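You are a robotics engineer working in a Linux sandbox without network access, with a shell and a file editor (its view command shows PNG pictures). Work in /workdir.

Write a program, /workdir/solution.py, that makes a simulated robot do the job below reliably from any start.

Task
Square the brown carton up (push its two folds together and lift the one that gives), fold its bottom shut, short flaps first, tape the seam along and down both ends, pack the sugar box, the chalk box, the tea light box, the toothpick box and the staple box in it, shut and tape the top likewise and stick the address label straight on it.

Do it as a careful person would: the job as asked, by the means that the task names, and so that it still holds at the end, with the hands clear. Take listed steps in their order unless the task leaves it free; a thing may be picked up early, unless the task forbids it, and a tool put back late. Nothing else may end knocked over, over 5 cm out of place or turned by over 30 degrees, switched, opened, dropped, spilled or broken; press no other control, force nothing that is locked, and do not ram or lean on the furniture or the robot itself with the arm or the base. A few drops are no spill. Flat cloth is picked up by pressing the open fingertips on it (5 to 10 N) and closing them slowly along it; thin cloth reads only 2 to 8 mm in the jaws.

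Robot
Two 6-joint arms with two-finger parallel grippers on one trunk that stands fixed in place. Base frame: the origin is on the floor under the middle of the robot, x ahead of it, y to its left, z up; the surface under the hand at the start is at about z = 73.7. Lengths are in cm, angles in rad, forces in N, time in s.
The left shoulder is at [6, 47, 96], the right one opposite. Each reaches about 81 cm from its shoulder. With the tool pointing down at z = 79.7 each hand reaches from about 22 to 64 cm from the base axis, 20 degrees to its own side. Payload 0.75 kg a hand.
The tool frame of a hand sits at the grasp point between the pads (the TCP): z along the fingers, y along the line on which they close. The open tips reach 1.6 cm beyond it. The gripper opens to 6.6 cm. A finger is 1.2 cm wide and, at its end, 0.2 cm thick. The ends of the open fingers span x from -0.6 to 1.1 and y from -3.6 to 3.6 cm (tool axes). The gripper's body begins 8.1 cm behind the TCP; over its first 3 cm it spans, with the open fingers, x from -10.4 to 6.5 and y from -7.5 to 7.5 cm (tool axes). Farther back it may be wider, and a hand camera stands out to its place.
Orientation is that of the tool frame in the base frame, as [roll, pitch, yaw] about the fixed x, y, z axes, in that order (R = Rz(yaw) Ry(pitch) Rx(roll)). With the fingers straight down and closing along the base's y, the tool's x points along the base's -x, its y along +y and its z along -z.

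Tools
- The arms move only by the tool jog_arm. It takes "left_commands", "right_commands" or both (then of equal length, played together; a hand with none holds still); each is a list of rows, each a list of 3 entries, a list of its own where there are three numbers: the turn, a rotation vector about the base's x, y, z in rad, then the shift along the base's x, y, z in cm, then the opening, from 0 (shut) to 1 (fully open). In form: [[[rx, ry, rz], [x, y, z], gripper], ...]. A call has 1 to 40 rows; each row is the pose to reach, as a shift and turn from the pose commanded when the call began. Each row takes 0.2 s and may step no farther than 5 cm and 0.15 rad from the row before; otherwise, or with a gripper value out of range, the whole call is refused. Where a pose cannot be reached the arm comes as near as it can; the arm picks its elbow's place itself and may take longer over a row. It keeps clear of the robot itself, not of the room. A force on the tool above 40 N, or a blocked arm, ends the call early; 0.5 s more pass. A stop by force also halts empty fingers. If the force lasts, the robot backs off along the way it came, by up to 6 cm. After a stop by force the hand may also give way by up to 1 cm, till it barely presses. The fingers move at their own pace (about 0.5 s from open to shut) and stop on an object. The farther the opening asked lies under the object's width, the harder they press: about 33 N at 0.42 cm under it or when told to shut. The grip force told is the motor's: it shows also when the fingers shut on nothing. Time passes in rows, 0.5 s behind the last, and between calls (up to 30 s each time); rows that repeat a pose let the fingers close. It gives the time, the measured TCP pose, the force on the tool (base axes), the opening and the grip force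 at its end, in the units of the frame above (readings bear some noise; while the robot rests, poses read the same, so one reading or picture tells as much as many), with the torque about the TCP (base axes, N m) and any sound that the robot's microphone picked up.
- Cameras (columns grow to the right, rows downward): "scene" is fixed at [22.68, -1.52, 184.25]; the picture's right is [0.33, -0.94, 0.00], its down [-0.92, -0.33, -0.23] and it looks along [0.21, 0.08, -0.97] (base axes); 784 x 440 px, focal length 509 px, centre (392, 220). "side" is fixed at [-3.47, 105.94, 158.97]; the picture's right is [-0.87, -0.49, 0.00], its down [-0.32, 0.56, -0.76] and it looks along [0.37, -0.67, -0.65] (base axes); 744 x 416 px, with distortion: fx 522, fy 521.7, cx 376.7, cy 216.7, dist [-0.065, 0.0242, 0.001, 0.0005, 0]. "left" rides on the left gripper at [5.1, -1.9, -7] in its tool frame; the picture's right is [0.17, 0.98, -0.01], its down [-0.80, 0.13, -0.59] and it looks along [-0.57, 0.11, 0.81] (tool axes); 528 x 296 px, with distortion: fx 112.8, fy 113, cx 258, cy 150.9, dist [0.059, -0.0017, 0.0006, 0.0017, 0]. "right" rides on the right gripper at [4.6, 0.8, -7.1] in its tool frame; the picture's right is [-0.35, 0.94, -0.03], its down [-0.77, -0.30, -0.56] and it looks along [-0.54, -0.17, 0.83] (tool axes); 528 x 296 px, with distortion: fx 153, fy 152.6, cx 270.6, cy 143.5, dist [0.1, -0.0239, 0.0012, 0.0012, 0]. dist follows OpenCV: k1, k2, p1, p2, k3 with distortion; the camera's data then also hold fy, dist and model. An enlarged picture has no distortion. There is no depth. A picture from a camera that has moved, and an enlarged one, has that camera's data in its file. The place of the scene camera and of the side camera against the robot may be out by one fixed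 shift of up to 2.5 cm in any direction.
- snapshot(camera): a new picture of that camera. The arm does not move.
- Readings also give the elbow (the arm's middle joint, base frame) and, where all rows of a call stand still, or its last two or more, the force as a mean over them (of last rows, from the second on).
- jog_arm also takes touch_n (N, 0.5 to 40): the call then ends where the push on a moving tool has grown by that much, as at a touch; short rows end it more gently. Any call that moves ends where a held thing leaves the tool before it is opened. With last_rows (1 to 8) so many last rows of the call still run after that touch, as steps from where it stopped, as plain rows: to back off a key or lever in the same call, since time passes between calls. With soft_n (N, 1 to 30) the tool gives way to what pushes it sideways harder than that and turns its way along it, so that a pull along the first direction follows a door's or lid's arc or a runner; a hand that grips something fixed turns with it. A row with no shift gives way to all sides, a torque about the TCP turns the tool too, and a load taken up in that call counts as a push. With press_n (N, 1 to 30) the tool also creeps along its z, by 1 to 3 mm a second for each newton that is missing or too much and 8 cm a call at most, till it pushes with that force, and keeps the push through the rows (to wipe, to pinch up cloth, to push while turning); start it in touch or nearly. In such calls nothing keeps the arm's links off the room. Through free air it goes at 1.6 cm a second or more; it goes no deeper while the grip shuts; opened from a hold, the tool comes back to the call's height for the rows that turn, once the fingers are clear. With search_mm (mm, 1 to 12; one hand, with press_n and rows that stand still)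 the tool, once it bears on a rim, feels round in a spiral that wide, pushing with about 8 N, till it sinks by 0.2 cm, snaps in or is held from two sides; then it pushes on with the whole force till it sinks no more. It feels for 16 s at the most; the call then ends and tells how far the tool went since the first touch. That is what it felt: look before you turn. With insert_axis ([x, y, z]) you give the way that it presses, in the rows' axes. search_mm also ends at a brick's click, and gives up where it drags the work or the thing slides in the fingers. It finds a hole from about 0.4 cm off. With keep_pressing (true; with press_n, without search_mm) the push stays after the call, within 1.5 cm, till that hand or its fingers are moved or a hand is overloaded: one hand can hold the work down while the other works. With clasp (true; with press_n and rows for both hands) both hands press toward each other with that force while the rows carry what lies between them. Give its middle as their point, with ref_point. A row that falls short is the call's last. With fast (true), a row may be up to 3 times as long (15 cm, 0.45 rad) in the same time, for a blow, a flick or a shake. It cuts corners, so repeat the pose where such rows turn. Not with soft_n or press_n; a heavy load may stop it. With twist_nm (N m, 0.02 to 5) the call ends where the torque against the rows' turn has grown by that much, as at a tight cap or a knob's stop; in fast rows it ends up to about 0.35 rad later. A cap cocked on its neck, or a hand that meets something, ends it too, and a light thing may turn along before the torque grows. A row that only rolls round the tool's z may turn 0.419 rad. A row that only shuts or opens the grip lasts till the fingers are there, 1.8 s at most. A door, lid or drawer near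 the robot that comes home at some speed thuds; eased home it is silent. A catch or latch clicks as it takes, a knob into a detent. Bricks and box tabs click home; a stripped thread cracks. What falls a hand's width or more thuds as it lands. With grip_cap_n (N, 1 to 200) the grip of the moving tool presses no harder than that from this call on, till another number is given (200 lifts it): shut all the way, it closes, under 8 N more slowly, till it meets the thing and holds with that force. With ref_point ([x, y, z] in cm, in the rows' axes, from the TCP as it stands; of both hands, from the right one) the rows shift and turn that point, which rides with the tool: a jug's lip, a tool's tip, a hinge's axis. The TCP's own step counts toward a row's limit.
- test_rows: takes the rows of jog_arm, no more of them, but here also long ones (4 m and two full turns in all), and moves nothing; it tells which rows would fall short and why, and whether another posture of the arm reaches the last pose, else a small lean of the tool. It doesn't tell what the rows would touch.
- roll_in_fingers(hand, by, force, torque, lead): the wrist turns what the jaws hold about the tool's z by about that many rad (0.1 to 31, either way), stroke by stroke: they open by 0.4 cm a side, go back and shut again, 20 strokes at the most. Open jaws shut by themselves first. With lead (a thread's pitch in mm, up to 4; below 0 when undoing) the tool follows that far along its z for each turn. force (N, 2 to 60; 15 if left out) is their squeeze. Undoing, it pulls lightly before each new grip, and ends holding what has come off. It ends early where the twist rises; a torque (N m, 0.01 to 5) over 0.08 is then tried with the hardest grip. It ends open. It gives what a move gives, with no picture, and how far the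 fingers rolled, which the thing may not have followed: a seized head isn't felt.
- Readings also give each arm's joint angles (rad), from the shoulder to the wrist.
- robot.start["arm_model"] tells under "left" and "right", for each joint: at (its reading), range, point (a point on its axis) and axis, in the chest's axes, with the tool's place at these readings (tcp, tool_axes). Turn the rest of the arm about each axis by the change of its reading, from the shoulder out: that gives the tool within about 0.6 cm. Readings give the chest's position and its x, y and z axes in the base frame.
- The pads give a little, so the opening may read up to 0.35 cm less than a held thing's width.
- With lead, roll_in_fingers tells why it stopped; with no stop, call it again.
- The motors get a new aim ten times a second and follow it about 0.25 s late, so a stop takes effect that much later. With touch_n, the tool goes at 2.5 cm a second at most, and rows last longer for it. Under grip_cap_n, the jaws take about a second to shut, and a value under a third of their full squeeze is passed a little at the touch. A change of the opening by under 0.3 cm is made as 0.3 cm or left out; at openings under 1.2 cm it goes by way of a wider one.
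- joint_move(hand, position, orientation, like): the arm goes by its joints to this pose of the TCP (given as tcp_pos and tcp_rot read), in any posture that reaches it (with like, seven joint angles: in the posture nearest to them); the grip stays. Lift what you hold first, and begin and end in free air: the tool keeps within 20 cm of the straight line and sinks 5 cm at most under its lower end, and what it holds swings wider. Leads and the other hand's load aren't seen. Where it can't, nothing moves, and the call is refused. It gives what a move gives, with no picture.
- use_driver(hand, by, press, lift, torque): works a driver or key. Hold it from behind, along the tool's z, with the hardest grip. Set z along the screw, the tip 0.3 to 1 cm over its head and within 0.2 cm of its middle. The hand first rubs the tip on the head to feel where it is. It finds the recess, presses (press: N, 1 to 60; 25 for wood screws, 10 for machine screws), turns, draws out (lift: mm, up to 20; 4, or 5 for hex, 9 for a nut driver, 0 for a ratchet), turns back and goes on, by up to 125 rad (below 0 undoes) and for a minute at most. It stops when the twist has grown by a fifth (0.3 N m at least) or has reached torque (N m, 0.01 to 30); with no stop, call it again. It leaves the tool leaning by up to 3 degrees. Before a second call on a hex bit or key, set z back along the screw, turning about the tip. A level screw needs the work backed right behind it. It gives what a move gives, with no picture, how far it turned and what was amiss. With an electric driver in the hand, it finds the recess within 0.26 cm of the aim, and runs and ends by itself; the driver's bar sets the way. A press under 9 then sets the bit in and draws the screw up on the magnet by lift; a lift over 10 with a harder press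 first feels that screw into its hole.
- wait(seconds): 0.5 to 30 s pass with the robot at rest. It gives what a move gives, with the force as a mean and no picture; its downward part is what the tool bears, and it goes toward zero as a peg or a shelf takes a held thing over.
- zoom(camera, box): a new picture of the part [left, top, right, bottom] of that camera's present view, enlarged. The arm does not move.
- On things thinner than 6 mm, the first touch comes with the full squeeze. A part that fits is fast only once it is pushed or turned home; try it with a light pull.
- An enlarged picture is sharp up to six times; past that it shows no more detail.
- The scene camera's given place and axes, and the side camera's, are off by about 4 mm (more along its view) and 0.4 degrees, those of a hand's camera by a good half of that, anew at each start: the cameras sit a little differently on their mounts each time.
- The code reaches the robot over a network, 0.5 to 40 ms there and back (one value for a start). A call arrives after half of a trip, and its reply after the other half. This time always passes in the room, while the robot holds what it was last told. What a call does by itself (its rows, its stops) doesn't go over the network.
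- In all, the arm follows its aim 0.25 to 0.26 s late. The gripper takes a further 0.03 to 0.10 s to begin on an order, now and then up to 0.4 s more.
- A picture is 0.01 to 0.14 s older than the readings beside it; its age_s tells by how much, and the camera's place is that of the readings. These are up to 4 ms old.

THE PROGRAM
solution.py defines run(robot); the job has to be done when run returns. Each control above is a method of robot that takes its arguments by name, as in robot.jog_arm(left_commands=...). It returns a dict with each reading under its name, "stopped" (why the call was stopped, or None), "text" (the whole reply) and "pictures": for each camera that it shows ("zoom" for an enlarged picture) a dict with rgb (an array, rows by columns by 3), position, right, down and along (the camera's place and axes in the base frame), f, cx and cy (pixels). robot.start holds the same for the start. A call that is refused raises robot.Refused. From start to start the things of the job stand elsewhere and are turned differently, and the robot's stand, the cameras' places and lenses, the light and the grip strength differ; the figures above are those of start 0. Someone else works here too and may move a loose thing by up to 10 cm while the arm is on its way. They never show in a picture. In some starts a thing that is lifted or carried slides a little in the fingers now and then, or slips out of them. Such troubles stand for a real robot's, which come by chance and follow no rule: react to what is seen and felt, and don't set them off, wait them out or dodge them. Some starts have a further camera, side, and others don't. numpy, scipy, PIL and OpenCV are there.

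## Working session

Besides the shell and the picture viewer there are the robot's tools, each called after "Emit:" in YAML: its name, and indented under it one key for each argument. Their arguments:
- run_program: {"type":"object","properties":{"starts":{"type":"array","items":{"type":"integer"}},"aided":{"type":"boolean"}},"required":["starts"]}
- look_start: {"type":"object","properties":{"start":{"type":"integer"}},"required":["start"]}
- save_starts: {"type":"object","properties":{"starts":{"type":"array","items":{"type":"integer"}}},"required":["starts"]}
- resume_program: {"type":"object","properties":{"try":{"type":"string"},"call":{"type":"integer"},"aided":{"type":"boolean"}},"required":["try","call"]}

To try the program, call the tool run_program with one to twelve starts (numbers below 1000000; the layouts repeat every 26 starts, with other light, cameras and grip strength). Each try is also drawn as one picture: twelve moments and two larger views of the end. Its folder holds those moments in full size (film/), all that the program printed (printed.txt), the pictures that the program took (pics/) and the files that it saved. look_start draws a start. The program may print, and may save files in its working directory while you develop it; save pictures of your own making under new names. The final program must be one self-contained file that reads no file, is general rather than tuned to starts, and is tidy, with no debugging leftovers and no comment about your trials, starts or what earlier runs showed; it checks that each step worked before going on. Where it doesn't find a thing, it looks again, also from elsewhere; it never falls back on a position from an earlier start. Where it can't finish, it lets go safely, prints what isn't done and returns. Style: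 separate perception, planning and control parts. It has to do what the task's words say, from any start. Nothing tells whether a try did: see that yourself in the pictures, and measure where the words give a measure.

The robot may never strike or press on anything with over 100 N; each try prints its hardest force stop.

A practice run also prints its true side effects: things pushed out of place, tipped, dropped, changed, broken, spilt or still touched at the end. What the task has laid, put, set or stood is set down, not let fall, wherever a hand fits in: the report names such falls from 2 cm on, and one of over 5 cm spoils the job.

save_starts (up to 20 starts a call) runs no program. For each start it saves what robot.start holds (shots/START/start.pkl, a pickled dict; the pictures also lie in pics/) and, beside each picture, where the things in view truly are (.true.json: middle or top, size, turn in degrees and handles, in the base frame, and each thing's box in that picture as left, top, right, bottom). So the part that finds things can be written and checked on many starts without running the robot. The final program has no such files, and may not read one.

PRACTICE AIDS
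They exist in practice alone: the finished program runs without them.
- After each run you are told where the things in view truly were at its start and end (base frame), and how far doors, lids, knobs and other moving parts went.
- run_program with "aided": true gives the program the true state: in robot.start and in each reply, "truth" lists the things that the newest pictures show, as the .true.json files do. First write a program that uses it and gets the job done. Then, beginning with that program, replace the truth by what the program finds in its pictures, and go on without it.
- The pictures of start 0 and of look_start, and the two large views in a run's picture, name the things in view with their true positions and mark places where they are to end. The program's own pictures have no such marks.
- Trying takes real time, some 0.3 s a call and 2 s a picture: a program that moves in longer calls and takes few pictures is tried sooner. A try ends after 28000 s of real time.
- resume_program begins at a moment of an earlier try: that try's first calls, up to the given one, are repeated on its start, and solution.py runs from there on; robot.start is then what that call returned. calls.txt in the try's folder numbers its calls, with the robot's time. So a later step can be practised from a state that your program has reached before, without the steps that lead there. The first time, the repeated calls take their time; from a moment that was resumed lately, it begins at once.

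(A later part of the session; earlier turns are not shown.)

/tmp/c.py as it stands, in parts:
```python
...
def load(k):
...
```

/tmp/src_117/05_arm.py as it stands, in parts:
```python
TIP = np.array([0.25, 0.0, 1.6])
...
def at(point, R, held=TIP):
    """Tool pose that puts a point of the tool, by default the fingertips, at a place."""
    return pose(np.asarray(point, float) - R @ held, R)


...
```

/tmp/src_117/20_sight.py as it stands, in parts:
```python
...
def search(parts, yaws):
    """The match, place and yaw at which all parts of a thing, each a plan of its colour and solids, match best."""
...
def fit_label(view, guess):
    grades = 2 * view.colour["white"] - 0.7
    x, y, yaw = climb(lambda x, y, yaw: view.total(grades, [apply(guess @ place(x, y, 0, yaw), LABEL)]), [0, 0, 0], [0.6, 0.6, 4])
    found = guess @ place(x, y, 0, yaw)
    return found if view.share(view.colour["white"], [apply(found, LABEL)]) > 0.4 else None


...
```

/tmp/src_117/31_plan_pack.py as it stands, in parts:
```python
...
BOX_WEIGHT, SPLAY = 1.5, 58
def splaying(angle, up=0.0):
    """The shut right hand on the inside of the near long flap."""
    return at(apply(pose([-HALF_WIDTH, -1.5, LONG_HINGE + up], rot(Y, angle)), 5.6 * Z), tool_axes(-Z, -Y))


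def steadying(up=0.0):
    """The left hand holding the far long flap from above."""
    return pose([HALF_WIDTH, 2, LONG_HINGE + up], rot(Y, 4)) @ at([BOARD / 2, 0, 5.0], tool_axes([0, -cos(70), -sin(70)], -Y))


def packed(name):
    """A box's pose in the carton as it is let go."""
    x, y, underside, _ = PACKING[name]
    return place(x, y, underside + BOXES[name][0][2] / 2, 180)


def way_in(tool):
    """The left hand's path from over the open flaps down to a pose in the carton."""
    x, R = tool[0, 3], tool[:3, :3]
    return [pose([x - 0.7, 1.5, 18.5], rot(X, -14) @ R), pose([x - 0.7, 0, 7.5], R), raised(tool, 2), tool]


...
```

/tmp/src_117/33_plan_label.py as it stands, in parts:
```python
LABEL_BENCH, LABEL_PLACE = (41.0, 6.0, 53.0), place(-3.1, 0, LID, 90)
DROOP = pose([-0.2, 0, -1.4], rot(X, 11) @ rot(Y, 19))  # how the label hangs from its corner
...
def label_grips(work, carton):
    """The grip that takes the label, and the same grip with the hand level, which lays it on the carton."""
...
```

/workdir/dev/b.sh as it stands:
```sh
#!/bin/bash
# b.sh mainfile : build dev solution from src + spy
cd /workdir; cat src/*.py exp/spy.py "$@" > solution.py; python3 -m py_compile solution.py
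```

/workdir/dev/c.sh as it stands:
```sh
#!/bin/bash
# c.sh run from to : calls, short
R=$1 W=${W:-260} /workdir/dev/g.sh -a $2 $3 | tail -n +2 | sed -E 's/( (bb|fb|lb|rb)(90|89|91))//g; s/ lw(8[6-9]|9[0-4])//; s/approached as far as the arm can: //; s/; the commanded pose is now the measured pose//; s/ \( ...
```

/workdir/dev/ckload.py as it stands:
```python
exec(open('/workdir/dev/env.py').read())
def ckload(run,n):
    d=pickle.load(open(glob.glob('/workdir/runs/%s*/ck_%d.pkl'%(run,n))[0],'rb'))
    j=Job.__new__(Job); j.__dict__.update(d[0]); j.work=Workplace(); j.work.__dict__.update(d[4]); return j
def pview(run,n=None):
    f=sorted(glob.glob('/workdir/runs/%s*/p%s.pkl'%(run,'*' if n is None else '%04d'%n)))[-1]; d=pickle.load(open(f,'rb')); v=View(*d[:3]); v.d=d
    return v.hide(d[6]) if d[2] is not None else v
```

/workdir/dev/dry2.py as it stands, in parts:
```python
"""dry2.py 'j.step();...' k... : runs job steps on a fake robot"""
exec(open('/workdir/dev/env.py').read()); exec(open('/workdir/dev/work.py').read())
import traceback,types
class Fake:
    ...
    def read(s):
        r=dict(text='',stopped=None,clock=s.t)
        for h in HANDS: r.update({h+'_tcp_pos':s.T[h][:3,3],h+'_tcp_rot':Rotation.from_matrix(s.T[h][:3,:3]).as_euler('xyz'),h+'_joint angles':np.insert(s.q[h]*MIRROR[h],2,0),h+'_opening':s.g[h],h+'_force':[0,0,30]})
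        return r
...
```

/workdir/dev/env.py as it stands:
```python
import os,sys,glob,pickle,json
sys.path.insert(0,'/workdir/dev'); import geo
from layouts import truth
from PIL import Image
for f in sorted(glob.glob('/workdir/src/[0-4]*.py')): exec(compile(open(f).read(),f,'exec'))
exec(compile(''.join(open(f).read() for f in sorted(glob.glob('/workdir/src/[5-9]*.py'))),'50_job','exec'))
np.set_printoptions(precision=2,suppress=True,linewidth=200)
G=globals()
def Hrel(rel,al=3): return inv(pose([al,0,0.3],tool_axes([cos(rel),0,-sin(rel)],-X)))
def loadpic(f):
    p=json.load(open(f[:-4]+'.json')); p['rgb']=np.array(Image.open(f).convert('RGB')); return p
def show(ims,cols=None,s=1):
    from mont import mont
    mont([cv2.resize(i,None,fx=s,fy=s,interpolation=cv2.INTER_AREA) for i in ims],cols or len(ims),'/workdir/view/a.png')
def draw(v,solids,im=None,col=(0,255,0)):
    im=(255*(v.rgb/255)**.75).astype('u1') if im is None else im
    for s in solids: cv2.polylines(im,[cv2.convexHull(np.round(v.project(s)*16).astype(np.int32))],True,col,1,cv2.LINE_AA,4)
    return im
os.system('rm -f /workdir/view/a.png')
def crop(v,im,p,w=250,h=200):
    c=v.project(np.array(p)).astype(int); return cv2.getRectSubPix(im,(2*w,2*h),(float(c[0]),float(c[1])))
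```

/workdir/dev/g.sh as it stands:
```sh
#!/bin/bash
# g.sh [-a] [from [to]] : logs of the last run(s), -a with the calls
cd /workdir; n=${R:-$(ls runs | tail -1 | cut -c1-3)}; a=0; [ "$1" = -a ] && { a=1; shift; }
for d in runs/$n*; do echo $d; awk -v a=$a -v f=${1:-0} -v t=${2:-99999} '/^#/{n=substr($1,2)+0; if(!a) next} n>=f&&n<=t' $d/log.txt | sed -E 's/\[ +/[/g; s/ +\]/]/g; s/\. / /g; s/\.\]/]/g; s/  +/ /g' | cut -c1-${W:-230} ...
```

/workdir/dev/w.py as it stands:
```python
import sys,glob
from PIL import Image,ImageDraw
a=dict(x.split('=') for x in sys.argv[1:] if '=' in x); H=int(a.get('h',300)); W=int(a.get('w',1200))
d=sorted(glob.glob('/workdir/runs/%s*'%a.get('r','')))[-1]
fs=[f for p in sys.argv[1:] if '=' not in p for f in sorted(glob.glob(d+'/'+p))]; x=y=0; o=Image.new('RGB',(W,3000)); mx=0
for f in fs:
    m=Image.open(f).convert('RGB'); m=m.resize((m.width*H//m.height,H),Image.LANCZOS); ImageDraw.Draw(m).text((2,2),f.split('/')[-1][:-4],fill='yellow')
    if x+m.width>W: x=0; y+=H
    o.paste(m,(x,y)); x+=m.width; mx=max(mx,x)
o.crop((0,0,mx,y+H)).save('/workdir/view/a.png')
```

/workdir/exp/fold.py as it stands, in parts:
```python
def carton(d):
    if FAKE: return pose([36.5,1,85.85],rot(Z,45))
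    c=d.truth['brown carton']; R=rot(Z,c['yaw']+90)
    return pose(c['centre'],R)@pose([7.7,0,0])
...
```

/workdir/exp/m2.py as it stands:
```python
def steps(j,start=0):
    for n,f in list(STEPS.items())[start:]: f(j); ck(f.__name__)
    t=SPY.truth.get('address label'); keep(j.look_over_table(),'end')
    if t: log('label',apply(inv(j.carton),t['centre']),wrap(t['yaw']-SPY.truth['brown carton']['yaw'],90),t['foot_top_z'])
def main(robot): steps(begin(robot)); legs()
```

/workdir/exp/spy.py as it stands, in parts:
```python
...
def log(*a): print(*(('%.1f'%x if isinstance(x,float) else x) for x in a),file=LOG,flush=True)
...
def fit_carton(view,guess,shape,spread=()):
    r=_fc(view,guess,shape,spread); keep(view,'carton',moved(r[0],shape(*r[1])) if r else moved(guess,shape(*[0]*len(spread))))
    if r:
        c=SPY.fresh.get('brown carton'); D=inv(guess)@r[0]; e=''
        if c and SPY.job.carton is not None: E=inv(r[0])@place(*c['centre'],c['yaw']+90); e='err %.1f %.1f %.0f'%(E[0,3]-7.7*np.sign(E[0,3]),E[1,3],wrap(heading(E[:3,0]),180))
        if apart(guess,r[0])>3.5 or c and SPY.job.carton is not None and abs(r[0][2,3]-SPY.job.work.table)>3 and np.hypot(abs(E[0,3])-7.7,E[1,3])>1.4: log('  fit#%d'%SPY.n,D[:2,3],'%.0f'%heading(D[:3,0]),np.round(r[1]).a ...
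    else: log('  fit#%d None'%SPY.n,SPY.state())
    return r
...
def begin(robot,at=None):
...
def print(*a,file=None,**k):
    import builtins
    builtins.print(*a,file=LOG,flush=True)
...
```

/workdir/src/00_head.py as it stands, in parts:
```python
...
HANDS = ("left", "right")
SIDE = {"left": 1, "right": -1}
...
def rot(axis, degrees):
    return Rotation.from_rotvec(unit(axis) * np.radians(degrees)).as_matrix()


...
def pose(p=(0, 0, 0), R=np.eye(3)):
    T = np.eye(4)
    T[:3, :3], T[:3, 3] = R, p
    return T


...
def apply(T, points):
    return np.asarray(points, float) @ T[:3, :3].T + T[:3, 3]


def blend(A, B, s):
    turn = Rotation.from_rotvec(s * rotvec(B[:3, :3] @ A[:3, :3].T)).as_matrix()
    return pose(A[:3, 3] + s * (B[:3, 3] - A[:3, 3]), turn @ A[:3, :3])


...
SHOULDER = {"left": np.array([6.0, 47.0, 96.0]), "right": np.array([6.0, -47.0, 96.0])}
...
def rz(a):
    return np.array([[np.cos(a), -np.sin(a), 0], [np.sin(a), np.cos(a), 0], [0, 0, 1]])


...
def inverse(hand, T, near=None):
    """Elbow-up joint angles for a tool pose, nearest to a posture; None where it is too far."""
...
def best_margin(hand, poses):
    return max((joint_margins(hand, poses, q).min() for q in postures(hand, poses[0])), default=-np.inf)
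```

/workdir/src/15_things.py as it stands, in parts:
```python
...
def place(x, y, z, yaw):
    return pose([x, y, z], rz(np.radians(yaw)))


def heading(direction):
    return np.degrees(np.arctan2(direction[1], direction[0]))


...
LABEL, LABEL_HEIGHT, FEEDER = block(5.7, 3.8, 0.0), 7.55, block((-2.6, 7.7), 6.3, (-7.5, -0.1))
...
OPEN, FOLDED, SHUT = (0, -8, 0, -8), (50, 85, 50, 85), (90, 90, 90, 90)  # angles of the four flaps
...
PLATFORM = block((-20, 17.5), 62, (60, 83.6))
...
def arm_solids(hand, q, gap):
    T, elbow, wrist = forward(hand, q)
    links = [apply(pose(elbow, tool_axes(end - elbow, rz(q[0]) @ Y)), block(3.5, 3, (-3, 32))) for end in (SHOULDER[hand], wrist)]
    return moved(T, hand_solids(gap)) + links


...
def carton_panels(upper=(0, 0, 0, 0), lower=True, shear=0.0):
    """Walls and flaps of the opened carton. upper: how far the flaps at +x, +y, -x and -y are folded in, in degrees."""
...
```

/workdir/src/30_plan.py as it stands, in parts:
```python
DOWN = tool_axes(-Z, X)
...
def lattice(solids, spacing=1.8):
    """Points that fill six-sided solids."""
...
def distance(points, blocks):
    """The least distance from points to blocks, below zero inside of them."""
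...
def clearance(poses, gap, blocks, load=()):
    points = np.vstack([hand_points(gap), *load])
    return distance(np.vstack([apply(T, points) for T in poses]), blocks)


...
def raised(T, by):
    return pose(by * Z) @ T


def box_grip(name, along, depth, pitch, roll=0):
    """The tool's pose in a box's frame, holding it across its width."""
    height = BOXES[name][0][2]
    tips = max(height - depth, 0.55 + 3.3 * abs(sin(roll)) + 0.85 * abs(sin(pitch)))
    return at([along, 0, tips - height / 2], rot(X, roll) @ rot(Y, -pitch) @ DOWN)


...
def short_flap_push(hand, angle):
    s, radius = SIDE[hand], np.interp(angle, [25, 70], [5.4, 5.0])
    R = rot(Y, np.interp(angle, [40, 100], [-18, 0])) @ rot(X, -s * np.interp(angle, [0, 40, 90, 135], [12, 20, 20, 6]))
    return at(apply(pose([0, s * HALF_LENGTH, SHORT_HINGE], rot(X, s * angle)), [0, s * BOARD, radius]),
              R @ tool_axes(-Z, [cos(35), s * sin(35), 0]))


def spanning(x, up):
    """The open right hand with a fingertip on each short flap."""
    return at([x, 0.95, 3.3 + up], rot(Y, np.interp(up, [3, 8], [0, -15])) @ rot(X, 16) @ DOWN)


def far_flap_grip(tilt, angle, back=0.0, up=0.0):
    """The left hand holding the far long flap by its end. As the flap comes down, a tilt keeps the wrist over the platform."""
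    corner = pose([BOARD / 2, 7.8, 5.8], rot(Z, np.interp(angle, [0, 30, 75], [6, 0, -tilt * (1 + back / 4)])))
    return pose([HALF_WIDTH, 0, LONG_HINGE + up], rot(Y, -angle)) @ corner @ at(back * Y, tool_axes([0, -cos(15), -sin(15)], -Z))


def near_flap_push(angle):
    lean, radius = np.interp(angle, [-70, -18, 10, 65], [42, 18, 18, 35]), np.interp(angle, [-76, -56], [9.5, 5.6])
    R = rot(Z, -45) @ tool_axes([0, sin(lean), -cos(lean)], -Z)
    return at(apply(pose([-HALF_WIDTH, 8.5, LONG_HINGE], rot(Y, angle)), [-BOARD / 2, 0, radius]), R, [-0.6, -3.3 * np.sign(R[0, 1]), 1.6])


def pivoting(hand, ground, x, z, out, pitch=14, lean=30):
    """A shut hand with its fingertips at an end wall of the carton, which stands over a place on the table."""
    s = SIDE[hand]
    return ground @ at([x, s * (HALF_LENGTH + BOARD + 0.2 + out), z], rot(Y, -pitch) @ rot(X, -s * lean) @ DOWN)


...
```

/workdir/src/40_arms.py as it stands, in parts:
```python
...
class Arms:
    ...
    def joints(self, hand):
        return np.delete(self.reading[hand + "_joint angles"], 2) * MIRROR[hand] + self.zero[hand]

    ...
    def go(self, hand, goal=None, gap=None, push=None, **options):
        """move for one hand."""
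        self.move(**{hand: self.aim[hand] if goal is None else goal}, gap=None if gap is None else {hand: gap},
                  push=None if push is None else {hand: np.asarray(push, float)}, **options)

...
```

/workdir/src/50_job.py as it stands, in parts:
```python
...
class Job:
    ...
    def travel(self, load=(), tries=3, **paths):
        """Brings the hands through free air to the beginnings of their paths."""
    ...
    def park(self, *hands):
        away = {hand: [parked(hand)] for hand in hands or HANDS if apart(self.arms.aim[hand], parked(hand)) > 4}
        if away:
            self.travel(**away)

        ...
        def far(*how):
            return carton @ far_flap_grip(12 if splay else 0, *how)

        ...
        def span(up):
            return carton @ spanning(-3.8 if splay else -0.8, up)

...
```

```bash
cd /workdir && cat > exp/m3.py <<'E'
def main(robot):
    j=begin(robot); A=j.arms; j.park(); rng=np.random.default_rng(0); out=[]
    def probe(h,T,d,gap):
        A.gap[h]=gap; S=pose(-d*7)@T
        if best_margin(h,[S,T])<0.05 or clearance([S],gap,[PLATFORM])<2.5 or apply(S,TIP)[2]<80: return
        try:
            j.travel(**{h:[raised(S,6),S,T]}); A.go(h,S)
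        except Halt as e: log('x',str(e)); return
        S=A.sent[h]
        r=robot.test_rows(**{h+'_commands':[[[0,0,0],(d*(2+.2*k)).tolist(),gap/6.6] for k in range(40)]})
        out.append((h,S,d,gap,A.joints(h),r['text']))
        if len(out)<2: log(r['text'][:700])
        A.go(h,raised(A.aim[h],6))
    def near(h,R,y,z,d,gap):
        T=at([45,y,z] if d[0] else [rng.uniform(18,34),y,120],R)
        for _ in range(400):
            if clearance([T],gap,[PLATFORM])<0: return probe(h,T,d,gap)
            T=pose(.1*d)@T
    for yaw,x,tilt in product((42,47,52),(35,37),(12,20)):
        T=place(x,1,79,yaw)@far_flap_grip(tilt,80); probe('left',T,-Z,0.)
    for h in HANDS:
        for k in range(50):
            R=rot(Y,rng.uniform(-25,25))@rot(X,rng.uniform(-25,25))@rot(Z,rng.uniform(-180,180))@DOWN
            near(h,R,SIDE[h]*rng.uniform(-8,50),rng.uniform(80.5,82),-X,rng.choice([0,6.6]))
        for k in range(30):
            R=rot(Z,rng.uniform(-60,60))@rot(Y,-rng.uniform(50,95))@rot(Z,rng.uniform(-180,180))@DOWN
            near(h,R,SIDE[h]*rng.uniform(-8,25),0,-Z,rng.choice([0,6.6]))
        j.park()
    pickle.dump(out,open('out.pkl','wb'))
E
dev/b.sh exp/m2.py exp/m3.py; python3 dev/w.py r=125_start14 h=400 w=1400 'v06[1-3]*'; grep -h -B1 -A8 "^#5[6-9][0-9] r.*L\[.* t2" runs/125_start24/log.txt | sed 's/ C\[.*//' | head -12; cat > /tmp/t.py <<'E'
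exec(open('/workdir/dev/ckload.py').read())
j=ckload('125_start17',388); print(j.carton[:3,3],heading(j.carton[:3,0]))
ground, goal = raised(j.carton, -j.foot), pose([42, 0, j.work.table])
for h in HANDS: print(h,[ (inverse(h,pivoting(h, blend(ground, goal, s), x, z, o))) for s,x,z,o in ((0, -5, 24, 3), (0, -5, 11, 0), (1, 0, 13, 0))])
E
python3 /tmp/t.py
```

```text
#584 r [41.1 -0.8 97.7] e [-0.  -0.1 -0.3] F [1 2 2] o 0.0 | bb90 bt90 fb90 ft90 lb90 lt90 lw92
#585 r [41.1 -0.7 92. ] e [-0. -0. -0.] F [-3 -2  2] o 0.0 | L[38.4  2.6 90.6] 54 t22
#588 r [40.7 -0.1 86.5] e [-0.1  0.   0.1] F [-4 -3  4] o 0.0 | L[38.   3.6 86. ] 54 t12
#589 l [34.6  6.  90.9] e [-0.4 -0.2  0.2] F [-3  4  2] o 0.0 | L[38.   3.6 86. ] 54 t12
#590 l [34.8  6.  85.1] e [-0.2 -0.2  0.5] F [-1  1  7] o 0.0 | L[38.1  3.6 85.9] 54 t27
#591 l [34.8  6.  85.1] e [-0.2 -0.2  0.5] F [-2  2 10] o 0.0 | L[38.1  3.6 85.9] 54 t30
#592 r [40.7 -0.1 87.2] e [-0.   0.   0.1] F [ 3  2 -4] o 1.5 | L[38.2  3.7 86.4] 55 t17
#593 r [40.2 -5.1 93.1] e [-0.  0. -0.] F [ 4  3 -3] o 1.5 | L[38.4  3.5 85.1] 55 t0
#594 r [ 10.  -76.1 106. ] e [-0.  -0.1 -0. ] F [ 0 -1 -3] o 1.5 | L[38.4  3.5 85.1] 55 t0
#595 l [34.3  6.6 86.1] e [-0.2  0.1 -0. ] F [ 3 -5 -2] o 0.0 | L[38.3  3.5 84.9] 54 t0
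[48.77 -8.82 86.7 ] 48.65528566972732
left [array([-1.2 ,  0.51,  1.16,  0.48,  1.13, -2.12]), array([-1.17,  0.73,  1.22,  0.56,  0.87, -2.25]), array([-0.67,  0.34,  1.83, -0.55,  0.52, -0.18])]
right [None, array([ 0.31,  0.86,  0.97,  0.57,  1.43, -0.73]), array([0.67, 0.34, 1.83, 0.55, 0.52, 0.18])]
```

```bash
cd /workdir && dev/c.sh 125_start14 618 626 | sed -E 's/ [lr] .*\| L.* C/ C/' | tr '\n' ' '; dev/c.sh 125_start24 585 593 | sed -E 's/ [lr] .*\| L.* C/ C/' | tr '\n' ' '; cat > /tmp/t.py <<'E'
exec(open('/workdir/dev/ckload.py').read())
ims=[]
for run,c,n in (('125_start14',604,619),('125_start24',572,586)):
    j=ckload(run,c); v=pview(run,n); r=fit_carton(v,j.carton,lambda shear,*more: carton_panels(np.add(SHUT,more),False,shear),[4]+[25]*4); K=r[0]
    grip,level=label_grips(j.work,j.carton); over=raised(j.carton@LABEL_PLACE,7); v=pview(run,n+1); seen=fit_label(v,over@DROOP)
    print(j.carton[:3,3],heading(j.carton[:3,0]),K[:3,3],heading(K[:3,0]),level[:3].round(2).tolist(),seen[:3,3],heading(seen[:3,1]),v.d[3]['address label'])
    ims.append(draw(v,[apply(seen,LABEL)]))
show(ims)
E
python3 /tmp/t.py
```

```text
#618 C[45.8 12.1 78.5] 54 #621 C[45.8 12.2 78.5] 54 #622 C[45.8 12.3 78.5] 54 #623 C[45.8 12.3 78.5] 54 #624 C[45.8 12.3 78.5] 54 #625 C[45.8 12.4 78.5] 55 #626 C[45.8 12.4 78.5] 55 #585 C[44.7 12.1 79.7] 54 #588 C[44.7 12.1 79.7] 54 #589 C[44.7 12.1 79.7] 54 #590 C[44.7 12.1 79.7] 54 #591 C[44.7 12.1 79.7] 54 #592 C[44.7 12.2 79.7] 55 #593 C[44.7 12.2 79.7] 55 [40.46  5.7  78.61] 53.615269299986274 [40.45  5.66 78.61] 53.45509543289943 [[-0.71, 0.0, 0.71, -5.25], [-0.71, 0.0, -0.71, 3.31], [0.0, -1.0, 0.0, 0.0]] [38.89  2.69 89.62] -126.55464162927895 {'name': 'address label', 'centre': [39.5, 3.0, 89.5], 'size': [7.6, 11.4, 0.0], 'yaw': 53.0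, 'tilt': 21, 'foot_top_z': [87.5, 91.6]}
[40.68  5.94 79.75] 53.944612888486 [40.69  5.91 79.75] 53.751451084241275 [[-0.87, 0.0, 0.5, -4.88], [-0.5, 0.0, -0.87, 3.51], [0.0, -1.0, 0.0, 0.0]] [39.23  2.86 90.8 ] -125.9233535962527 {'name': 'address label', 'centre': [38.4, 2.7, 90.7], 'size': [7.6, 11.4, 0.0], 'yaw': 54.0, 'tilt': 21, 'foot_top_z': [88.6, 92.7]}
```

View /workdir/view/a.png

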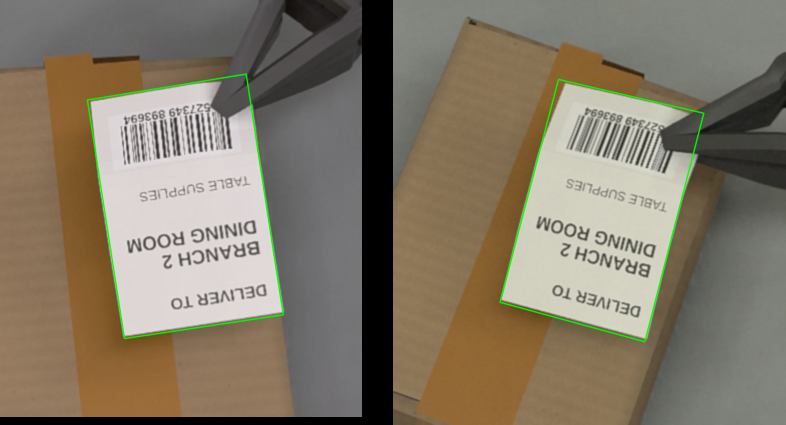

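Emit:
run_program:
  starts: [17]
  aided: true

```text
start 17: the program ran to its end; ended at 1241 s after 650 calls; force stops 0; side effects: none; picture: runs/126_start17/film.png
truly, at the start (base frame, cm): brown carton middle [45.7, 2.5, 74.6], turned -80.0 degrees; sugar box middle [64.3, 25.3, 76.2], turned -65.0 degrees; brown carton inside top [41.3, 1.7, 82.2], turned -80.0 degrees; chalk box middle [52.6, 22.8, 75.5], turned -86.0 degrees; tea light box middle [45.8, 31.1, 76.1], turned -101.0 degrees; toothpick box middle [40.5, 44.0, 76.1], turned -41.0 degrees; staple box middle [55.0, 42.6, 75.7], turned 52.0 degrees; address label middle [52.6, -49.5, 81.9], turned -108.0 degrees; brown carton back bottom flap middle [39.6, -13.9, 75.5], turned to 0.0 degrees (shut 90.0, open 0.0); brown carton front bottom flap middle [36.9, 0.9, 74.6], turned to 0.0 degrees (shut 90.0, open 0.0); brown carton left bottom flap middle [36.8, 3.9, 75.2], turned to 0.0 degrees (shut 90.0, open 0.0); brown carton back wall middle [48.3, -12.3, 75.5], turned to 178.0 degrees (shut 90.0, open 0.0); brown carton left wall middle [45.1, 5.4, 75.2], turned to 2.0 degrees (shut 90.0, open 0.0); brown carton back top flap middle [57.1, -10.7, 75.5], turned to 0.0 degrees (shut 90.0, open 0.0); brown carton front top flap middle [54.4, 4.1, 74.6], turned to 0.0 degrees (shut 90.0, open 0.0); brown carton left top flap middle [53.5, 7.0, 75.2], turned to 0.0 degrees (shut 90.0, open 0.0)
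truly, at the end (base frame, cm): brown carton middle [45.7, 2.5, 74.6], turned -80.0 degrees; sugar box middle [64.3, 25.3, 76.2], turned -65.0 degrees; brown carton inside top [41.3, 1.7, 82.2], turned -80.0 degrees; chalk box middle [52.6, 22.8, 75.5], turned -86.0 degrees; tea light box middle [45.8, 31.1, 76.1], turned -101.0 degrees; toothpick box middle [40.5, 44.0, 76.1], turned -41.0 degrees; staple box middle [55.0, 42.6, 75.7], turned 52.0 degrees; address label middle [52.6, -49.5, 81.9], turned -108.0 degrees
truly, parts that move: brown carton back bottom flap turns from 90 (shut) to 0 (open) degrees: 0 at the start, 0 to 0 on the way, 0 at the end; brown carton front bottom flap turns from 90 (shut) to 0 (open) degrees: 0 at the start, 0 to 0 on the way, 0 at the end; brown carton left bottom flap turns from 90 (shut) to 0 (open) degrees: 0 at the start, 0 to 0 on the way, 0 at the end; brown carton back wall turns from 90 (shut) to 0 (open) degrees: 178 at the start, 178 to 178 on the way, 178 at the end; brown carton left wall turns from 90 (shut) to 0 (open) degrees: 2 at the start, 2 to 2 on the way, 2 at the end; brown carton back top flap turns from 90 (shut) to 0 (open) degrees: 0 at the start, 0 to 0 on the way, 0 at the end; brown carton front top flap turns from 90 (shut) to 0 (open) degrees: 0 at the start, 0 to 0 on the way, 0 at the end; brown carton left top flap turns from 90 (shut) to 0 (open) degrees: 0 at the start, 0 to 0 on the way, 0 at the end
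```

```bash
cd /workdir && head -c 900 runs/126_start17/log.txt | tail -c 100; grep -v "^#" runs/126_start17/log.txt | cut -c1-500 | head -8; cat > /tmp/t.py <<'E'
exec(open('/workdir/dev/env.py').read())
out=pickle.load(open('/workdir/runs/126_start17/out.pkl','rb')); print(len(out))
import collections
print(collections.Counter(re.sub(r'[\d.]+','N',o[-1])[:150] for o in out).most_common(4))
E
python3 /tmp/t.py
```

```text
 0 2] o 0.0 | lw2 C[45.7  2.5 74.6] -80 0
#10 l [31.2  8.  98.1] e [ 0.1  0.  -0.1] F [ 0  0 -3] o 0left hand would fall short: row 39, 40 (row 39: the arm would meet the robot's body; short by 0.3 cm and 0.0 rad; another posture of the arm reaches the last pose)
  !85  left hand out of reach, approached as far as the arm can: row 1 (row 1: the arm would meet the robot's body; short by 1.3 cm and 0.0 rad) [-0.22, -0.43, 2.78, -2.63, -0.57, -0.21] [-1.44, -0.21, 1.75, -0.0, 1.61, 0.14]
x an arm fell short of its pose
  !220  left hand out of reach, approached as far as the arm can: row 9 (row 9: joint 5 at its end (1 is at the shoulder); short by 0.6 cm and 0.035 rad) [-1.65, 0.35, 1.66, -1.89, -1.82, -0.0] [-1.44, -0.21, 1.75, -0.0, 1.61, 0.14]
  !308  right hand out of reach, approached as far as the arm can: row 2 (row 2: the arm would meet the robot's body; short by 0.6 cm and 0.0 rad) [1.44, -0.22, 1.76, 0.0, 1.6, -0.14] [-0.54, -0.13, 2.71, 0.79, 0.72, 2.54]
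  !455  right hand out of reach, approached as far as the arm can: row 23 (row 23: the arm can't take that pose from this posture; short by 1.0 cm and 0.052 rad) [1.44, -0.22, 1.76, 0.0, 1.6, -0.14] [1.69, -0.17, 2.32, -0.04, 0.0, -1.05]
153
[("right hand would fall short: row N, N, N, N, N, N, N, N, N, N, N, N, N, N (row N: the arm would meet the robot's body; short by N cm and N rad; no cle", 20), ("left hand would fall short: row N, N, N, N, N, N, N, N, N, N, N, N, N (row N: the arm would meet the robot's body; short by N cm and N rad; no clear p", 17), ("left hand would fall short: row N, N, N, N, N, N, N, N, N, N, N, N, N, N (row N: the arm would meet the robot's body; short by N cm and N rad; no clea", 16), ("right hand would fall short: row N, N, N, N, N, N, N, N, N, N, N, N, N, N, N (row N: the arm would meet the robot's body; short by N cm and N rad; no ", 11)]
```

```bash
cd /workdir && cat > /tmp/t.py <<'E'
exec(open('/workdir/dev/env.py').read())
out=pickle.load(open('/workdir/runs/126_start17/out.pkl','rb')); names='f1 f2 rail body bracket cam wrist upper fore'.split(); D={}
for i,(h,S,d,gap,q,t) in enumerate(out):
    m=re.search(r'\(row (\d+): the arm would meet.*?short by ([\d.]+)',t)
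    if not m: print(i,t[:60],end='; '); continue
    T=pose(d*(2+.2*(int(m[1])-1)-.1))@S; q=inverse(h,T,q); c=[distance(lattice([s],.7),[PLATFORM]) for s in arm_solids(h,q,gap)]; k=np.argmin(c)
    P=lattice([arm_solids(h,q,gap)[k]],.7); p=P[np.argmin([distance(x[None],[PLATFORM]) for x in P])]
    D.setdefault(names[k]+'xz'[int(d[2]!=0)]+'F'*(i<12),[]).append((round(c[k],1),round(p[1]),))
print()
for k,v in D.items(): print(k,*['%.1f@%d'%x for x in sorted(v)])
for q in ([-1.3, .39, 2.31, 2.4, .83, 1.67],[-1.32, 0.54, 2.27, 2.3, 1.08,1.62],[-.56, .14, 2.48, -.32, .69, -2.08]): print(dict(zip(names,[round(float(distance(lattice([s],.7),[PLATFORM])),1) for s in arm_solids('left',np.array(q),1)])))
E
python3 /tmp/t.py
```

```text
1 every row is in reach; 2 every row is in reach; 3 every row is in reach; 5 every row is in reach; 7 every row is in reach; 11 every row is in reach; 66 every row is in reach; 68 every row is in reach; 130 every row is in reach; 144 every row is in reach; 
wristzF 0.3@13 0.3@16 0.4@17 0.4@17
railzF -0.3@10 -0.2@12
f2x -0.3@-27 -0.3@-21 -0.3@11 -0.3@40 -0.2@-25 -0.2@-11 -0.2@-4 -0.2@-4 -0.2@-3 -0.2@-1 -0.2@4 -0.2@21 -0.2@32 -0.2@36 -0.2@42 -0.1@-9 -0.1@-5 -0.1@-4 -0.1@3 0.0@-41 0.0@-34 0.0@-21 -0.0@-15 -0.0@-10 0.0@-6 -0.0@-5 -0.0@2 0.0@2 -0.0@16 0.0@37 0.0@38 0.0@50 0.1@-47 0.1@-35 0.1@-9 0.1@0 0.1@5 0.1@8 0.1@26 0.2@25 0.2@28 1.8@43 2.3@-47 2.7@48 3.6@-31
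f1x -0.3@-21 -0.3@-1 -0.3@2 -0.2@-31 -0.2@-22 -0.2@-7 -0.2@-6 -0.2@-6 -0.2@-5 -0.2@-4 -0.2@6 -0.2@6 -0.2@10 -0.1@-41 -0.1@-31 -0.1@-25 -0.1@-23 -0.1@-23 -0.1@-14 -0.1@15 -0.1@16 -0.1@29 0.0@-25 0.0@-23 -0.0@-10 -0.0@-9 -0.0@-7 -0.0@-2 -0.0@-1 -0.0@28 0.0@32 0.0@33 -0.0@49 0.1@-32 0.1@-26 0.1@-19 0.1@-8 0.1@0 0.1@0 0.1@12 0.2@-26 0.2@-25 0.4@-11 0.4@6 1.2@-45 1.8@-36 2.5@42
camz -2.3@-2 -1.8@-2 -1.8@12 -1.4@19 -1.3@-11 -0.2@-22 4.1@-29
wristz -1.8@-17 0.1@6
railz -0.4@10 -0.4@13 -0.3@-19 -0.3@16 -0.3@32 -0.2@-15 -0.2@-1 -0.2@4 -0.2@17 -0.1@-21 -0.1@2 0.0@6 0.2@14 0.5@-6
bracketz -1.2@23 -0.8@8 -0.8@12 -0.7@-11 -0.5@-24 -0.5@-18 -0.5@-4 -0.3@18 -0.2@-11 -0.2@-3 -0.2@0 -0.2@15 -0.0@-24 0.1@-12 0.2@-12 0.3@17 0.4@-11
f1z -0.1@0
railx 2.4@-56
f2z -0.1@-14 0.1@4 1.9@-28
{'f1': 3.9, 'f2': 7.9, 'rail': 0.1, 'body': 3.4, 'bracket': 5.2, 'cam': 4.6, 'wrist': 5.3, 'upper': 9.6, 'fore': 7.7}
{'f1': 3.4, 'f2': 6.5, 'rail': 0.9, 'body': 1.6, 'bracket': 2.6, 'cam': 2.8, 'wrist': 2.1, 'upper': 9.3, 'fore': 3.8}
{'f1': 3.4, 'f2': 5.2, 'rail': 4.7, 'body': 4.8, 'bracket': 6.4, 'cam': 6.0, 'wrist': 11.2, 'upper': 10.1, 'fore': 13.7}
```

```bash
cd /workdir && cat > /tmp/t.py <<'E'
exec(open('/workdir/dev/env.py').read())
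out=pickle.load(open('/workdir/runs/126_start17/out.pkl','rb')); names='f1 f2 rail body bracket cam wrist upper fore'.split(); D={}
def rep(h,q,gap):
    S=arm_solids(h,q,gap); c=[distance(lattice([s],.7),[PLATFORM]) for s in S]
    P=[lattice([s],.7) for s in S[:7]]; r=[np.hypot(*(p-SHOULDER[h])[:,:2].T) for p in P]; k=np.argmin([x.min() for x in r]); p=P[k][r[k].argmin()]
    return round(float(r[k].min()),1),'c%.1f'%min(c),names[k],(rz(q[0]).T@(p-SHOULDER[h])).round(0),'up%.1f'%distance(np.vstack(P),S[7:8]),q.round(1)
L=[]
for i,(h,S,d,gap,q,t) in enumerate(out):
    m=re.search(r'\(row (\d+): the arm would meet.*?short by ([\d.]+)',t)
    if not m: continue
    T=pose(d*(2+.2*(int(m[1])-1)-.1))@S; L.append(rep(h,inverse(h,T,q),gap))
L.sort(key=lambda x:x[0])
for i,x in enumerate(L):
    if i<12 or float(x[1][1:])>.6: print(*x)
print(*rep('left',np.array([-.56, .14, 2.48, -.32, .69, -2.08]),6.6))
d=pickle.load(open('/workdir/runs/125_start19/ck_278.pkl','rb'))[1]; print(d['zero']['left'],d['base']['left'][:3,3]); print(*rep('left',np.array([-.56, .14, 2.48, -.32, .69, -2.08])-d['zero']['left'],6.6))
E
python3 /tmp/t.py; cat src/31_plan_pack.py src/54_job_pack.py
```

```text
5.2 c1.9 wrist [ 5. -0.  1.] up1.8 [ 1.3 -0.1  3.  -2.4  0.9 -1.1]
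5.8 c2.4 bracket [ 6.  1. -2.] up2.8 [-0.6 -0.1  2.8  0.8  0.7  2.5]
6.2 c-0.3 wrist [ 6.  0. -0.] up3.2 [-1.1 -0.   3.   2.8  0.7 -1.9]
7.2 c-0.0 cam [ 7.  1. -5.] up4.9 [-0.3 -0.3  2.7  0.2  0.8 -0.7]
7.9 c3.6 bracket [ 7.  3. -2.] up4.5 [ 0.4 -0.2  2.7 -2.6 -0.5 -0.2]
8.0 c0.0 cam [ 8.  2. -5.] up5.9 [ 0.6 -0.3  2.8 -0.1  0.6  0.8]
8.2 c2.7 cam [ 8. -2. -4.] up6.0 [ 0.2 -0.4  2.8 -0.1  0.6  0.4]
8.4 c1.8 cam [ 8.  3. -4.] up5.4 [-0.6 -0.2  2.8  0.5  0.8 -0.8]
8.4 c2.3 cam [ 8.  2. -6.] up5.8 [-0.3 -0.2  2.8  0.7  0.7 -0.8]
8.6 c-0.2 rail [ 9. -1. -3.] up5.9 [-0.  -0.1  2.6 -0.2  1.   2.1]
8.6 c-0.1 bracket [ 7.  4. -1.] up4.4 [ 0.6 -0.2  2.7  0.1  0.8 -2.7]
9.5 c-0.3 cam [ 9. -1. -6.] up7.2 [-0.2 -0.1  2.7 -0.1  0.8  0.3]
9.9 c2.5 bracket [ 8.  5. -2.] up5.7 [ 0.  -0.3  2.8 -0.4  0.5 -1.8]
9.9 c1.2 rail [ 9. -3. -4.] up7.0 [ 0.6 -0.1  2.7 -0.5  0.7 -1.4]
10.6 c1.8 rail [11. -1. -8.] up8.3 [ 1.  -0.1  2.7 -0.6  0.8 -0.2]
12.6 c4.1 rail [10. -7. -3.] up8.4 [ 1.9 -0.1  2.7  1.9 -1.1 -0.4]
15.0 c0.8 bracket [14.  4. -7.] up12.2 [-0.6  0.1  2.5 -0.3  0.7 -2.1]
[-0.01  0.   -0.    0.08  0.04  0.01] [-0.23  0.37 -0.4 ]
14.6 c1.2 bracket [14.  3. -7.] up12.0 [-0.5  0.1  2.5 -0.4  0.7 -2.1]


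# Where each box is set in the carton (x, y, height of its underside), and how far off its middle it is held.
# The first two are then pushed to the ends and the others are stacked between them, clear of the short flaps' sweep.
PACKING = {"toothpick box": (-0.7, 2.0, -4.3, 0), "tea light box": (-0.7, -2.0, -4.3, 0), "sugar box": (-0.7, 0, -4.4, 0),
           "chalk box": (-0.4, 0, -0.8, 0), "staple box": (1.6, 0, 1.4, 1.5)}
BOX_WEIGHT, SPLAY = 1.5, 58


def splaying(angle, up=0.0):
    """The shut right hand on the inside of the near long flap."""
    return at(apply(pose([-HALF_WIDTH, -1.5, LONG_HINGE + up], rot(Y, angle)), 5.6 * Z), tool_axes(-Z, -Y))


def steadying(up=0.0):
    """The left hand holding the far long flap from above."""
    return pose([HALF_WIDTH, 2, LONG_HINGE + up], rot(Y, 4)) @ at([BOARD / 2, 0, 5.0], tool_axes([0, -cos(70), -sin(70)], -Y))


def packed(name):
    """A box's pose in the carton as it is let go."""
    x, y, underside, _ = PACKING[name]
    return place(x, y, underside + BOXES[name][0][2] / 2, 180)


def way_in(tool):
    """The left hand's path from over the open flaps down to a pose in the carton."""
    x, R = tool[0, 3], tool[:3, :3]
    return [pose([x - 0.7, 1.5, 18.5], rot(X, -14) @ R), pose([x - 0.7, 0, 7.5], R), raised(tool, 2), tool]


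def shoving(side):
    """The left hand's path down beside a box in the carton's middle and, with the fingers opened there, toward that end."""
    return [at([-0.7, side * y, z], tool_axes(-Z, -X)) for y, z in ((1.8, 0.8), (-1.9, 0.8), (-1.9, -2.9), (0, -2.9), (1.5, -2.9), (0, -2))]


def lifted(tool):
    """The left hand straight over a pose, as high as the carton's flaps if it can."""
    return next((raised(tool, up) for up in (18, 14, 10, 5) if reachable("left", [tool, raised(tool, up)])), tool)


def tipping(work, name, hold):
    """The left hand's path with a box that stands on a long side: down on a free spot, to a grip at its top, over and away."""
    (length, width, height), box, others = BOXES[name][0], work.boxes[name], work.solids(name, "table")
    shifts = sorted(product(range(-15, 16, 5), repeat=2), key=np.linalg.norm)
    for shift, yaw, side in product(shifts, range(0, 360, 30), (1, -1)):
        spot, edge, grip = place(*box[:2, 3] + shift, work.table, yaw), pose(side * height / 2 * Y), at((width - 1.6) * Z, DOWN)
        over = [spot @ edge @ pose(0.3 * Z, rot(X, -side * angle)) @ inv(edge) @ grip for angle in (26, 52)]
        away = pose(4.5 * side * spot[:3, 1] + 1.5 * Z) @ over[-1]
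        path, bed = [raised(spot, height / 2) @ hold, spot @ grip, *over, away, raised(away, 6)], [apply(spot, block(length / 2 + 2, 9, (0, 3)))]
        if work.bears(bed) and distance(lattice(bed), others) > 1 and reachable("left", path, margin=0.2) and clearance(path, 5.0, others) > 1:
            return path
    raise Halt(f"there is no room to lay the {name} flat")

    def splay_near_flap(self):
        """Bends the near long flap outward, so that the left hand's camera bracket finds room over it."""
        arms, carton = self.arms, self.carton
        arms.gap.update(left=5.0, right=0.0)
        self.travel(left=[carton @ steadying(6), carton @ steadying()])
        self.grip_flaps({"left": carton @ steadying()})
        self.travel(right=[carton @ splaying(32, 7), carton @ splaying(-95)])
        arms.go("right", carton @ splaying(32), speed=8)
        for angles in ((0, -20, -40), (-60, -80, -98)):
            outward = -5 * cos(angles[-1]) * carton[:3, 0]
            arms.move(right=[carton @ splaying(angle) for angle in angles], speed=5,
                      push={"right": outward + 5 * sin(angles[-1]) * Z, "left": -outward / 2 - 6 * Z})
        arms.call("wait", seconds=12)
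        arms.go("right", [carton @ splaying(-70), carton @ splaying(-40), carton @ splaying(-40, 8)], push=0 * Z, speed=6)
        arms.go("left", gap=4, push=0 * Z, hold=2)
        arms.go("left", carton @ steadying(6), speed=8)
        self.park()
        check(self.see_carton((0, 0, -SPLAY, 0))[2] < -40, "the near flap did not stay open")

    def lay_flat(self, name, hold):
        """Sets down the held box, which stood on a long side, and tips it over."""
        arms, path = self.arms, tipping(self.work, name, hold)
        self.travel(left=[raised(path[0], 4.5), *path], load=[block(5, 2.6, 3)])
        arms.go("left", raised(path[0], 0.1), speed=6)
        arms.go("left", gap=FULL_OPENING, hold=2)
        arms.go("left", path[1], speed=6)
        arms.go("left", gap=0, hold=4)
        arms.go("left", path[2:4], speed=4, turn=20)
        arms.go("left", gap=BOXES[name][0][2] + 1.5, hold=2)
        arms.go("left", path[4:], speed=4, grip_cap_n=200)

    def pack_box(self, name, hold):
        """Sets the held box in its place in the carton."""
        arms, work = self.arms, self.work
        path, side = [self.carton @ T for T in way_in(packed(name) @ hold)], np.sign(PACKING[name][1])
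        del work.boxes[name]
        arms.burden["left"] = (BOX_WEIGHT, TIP)
        arms.go("left", lifted(arms.aim["left"]), speed=10)
        self.travel(left=path, load=[apply(inv(hold), box_corners(name))])
        self.check_box(name)
        arms.go("left", path[1], speed=8)
        arms.settle("left")
        arms.go("left", path[2:], speed=5)
        self.check_box(name)
        arms.burden["left"] = (0.0, TIP)
        arms.go("left", gap=min(FULL_OPENING, BOXES[name][0][1] + 1.4), hold=2)
        if side:
            shove = [self.carton @ T for T in shoving(side)]
            arms.go("left", shove[0], speed=6)
            arms.go("left", shove[1], gap=0, hold=3, grip_cap_n=200)
            arms.go("left", shove[2:4], speed=4)
            for gap in (2.2, 4.4, FULL_OPENING):
                arms.go("left", gap=gap)
            arms.go("left", shove[4:], speed=3)
        arms.go("left", path[1::-1] if side else path[2::-1], speed=8, grip_cap_n=200)
        self.park()

    def fetch_box(self, name, waiting):
        """Finds the carton and the waiting boxes, makes one lie flat where it can be taken from straight above, and packs it."""
        work, limits = self.work, {"pitches": (0,), "along": PACKING[name][3]}
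        for _ in range(5):
            self.look_over_table()
            self.see_carton((0, 0, -SPLAY, 0))
            self.seek_boxes(waiting)
            if next(box_grasps(work, name, work.boxes[name], **limits), None) is None:
                self.set_box_aside(name, work.carton)
                continue
            hold = self.take_box(name, **limits)
            if self.arms.opening("left") > BOXES[name][0][1] - 0.5:
                return self.pack_box(name, hold)
            self.lay_flat(name, hold)
        raise Halt(f"the {name} cannot be taken from above")

    def pack(self):
        for index, name in enumerate(PACKING):
            self.persist(lambda: self.fetch_box(name, list(PACKING)[index:]), tries=5)
```

```bash
cd /workdir && cat > /tmp/t.py <<'E'
exec(open('/workdir/dev/env.py').read())
def m(K,top):
    sp=SPLAY*top; far=lambda *h:K@far_flap_grip(12*top,*h); near=lambda a,u=0:raised(K@near_flap_push(a),u); span=lambda u:K@spanning(-3.8 if top else -.8,u)
    L={'far':('left',[far(0,8,4),far(0),far(20),far(40),far(60),far(80),far(78,4.5),pose(8*Z+4*K[:3,0])@far(40,10)]),'span':('right',[span(12),span(4),span(0)]),'near':('right',[near(-18-sp,5),*map(near,np.linspace(-18-sp,90,9))])}
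    for h in HANDS: L['s'+h[0]]=(h,[K@short_flap_push(h,a) for a in(-20,25,60,100,135)])
    if top:
        L['std']=('left',[K@steadying(6),K@steadying()]); L['spl']=('right',[K@splaying(32,7),K@splaying(0),K@splaying(-98)])
        L['in']=('left',[K@T for T in way_in(packed('sugar box')@box_grip('sugar box',0,2.1,0))])
    return ' '.join('%s %.2f/%.1f'%(k,best_margin(h,p),clearance(p,1.5,[PLATFORM])) for k,(h,p) in L.items() if best_margin(h,p)<.2 or clearance(p,1.5,[PLATFORM])<3.5)
for x,y,a in ((36.8,1,45),(36.8,1,50),(38.5,1,45),(38.5,1,50),(38.5,1,40),(40,1,45),(40,1,40),(40,-1,50)):
    print(x,y,a,'T',m(place(x,y,78.5,a),1),'| B',m(place(x,y,87.3,a),0))
E
python3 /tmp/t.py
```

```text
36.8 1 45 T far 0.26/1.7 | B far 0.42/3.5
36.8 1 50 T far 0.37/1.1 sl 0.16/7.6 | B far 0.52/3.1
38.5 1 45 T far 0.12/2.7 | B 
38.5 1 50 T far 0.40/2.0 sl 0.20/9.0 | B sr 0.02/24.2
38.5 1 40 T far -0.05/3.1 near 0.18/4.5 | B far 0.04/4.8
40 1 45 T far 0.02/3.2 in 0.19/13.1 | B span 0.17/21.3 sr 0.00/25.2
40 1 40 T far -0.07/3.6 in 0.20/12.6 | B far -0.02/5.9
40 -1 50 T far 0.44/2.7 in 0.09/13.6 | B sr 0.10/25.5
```

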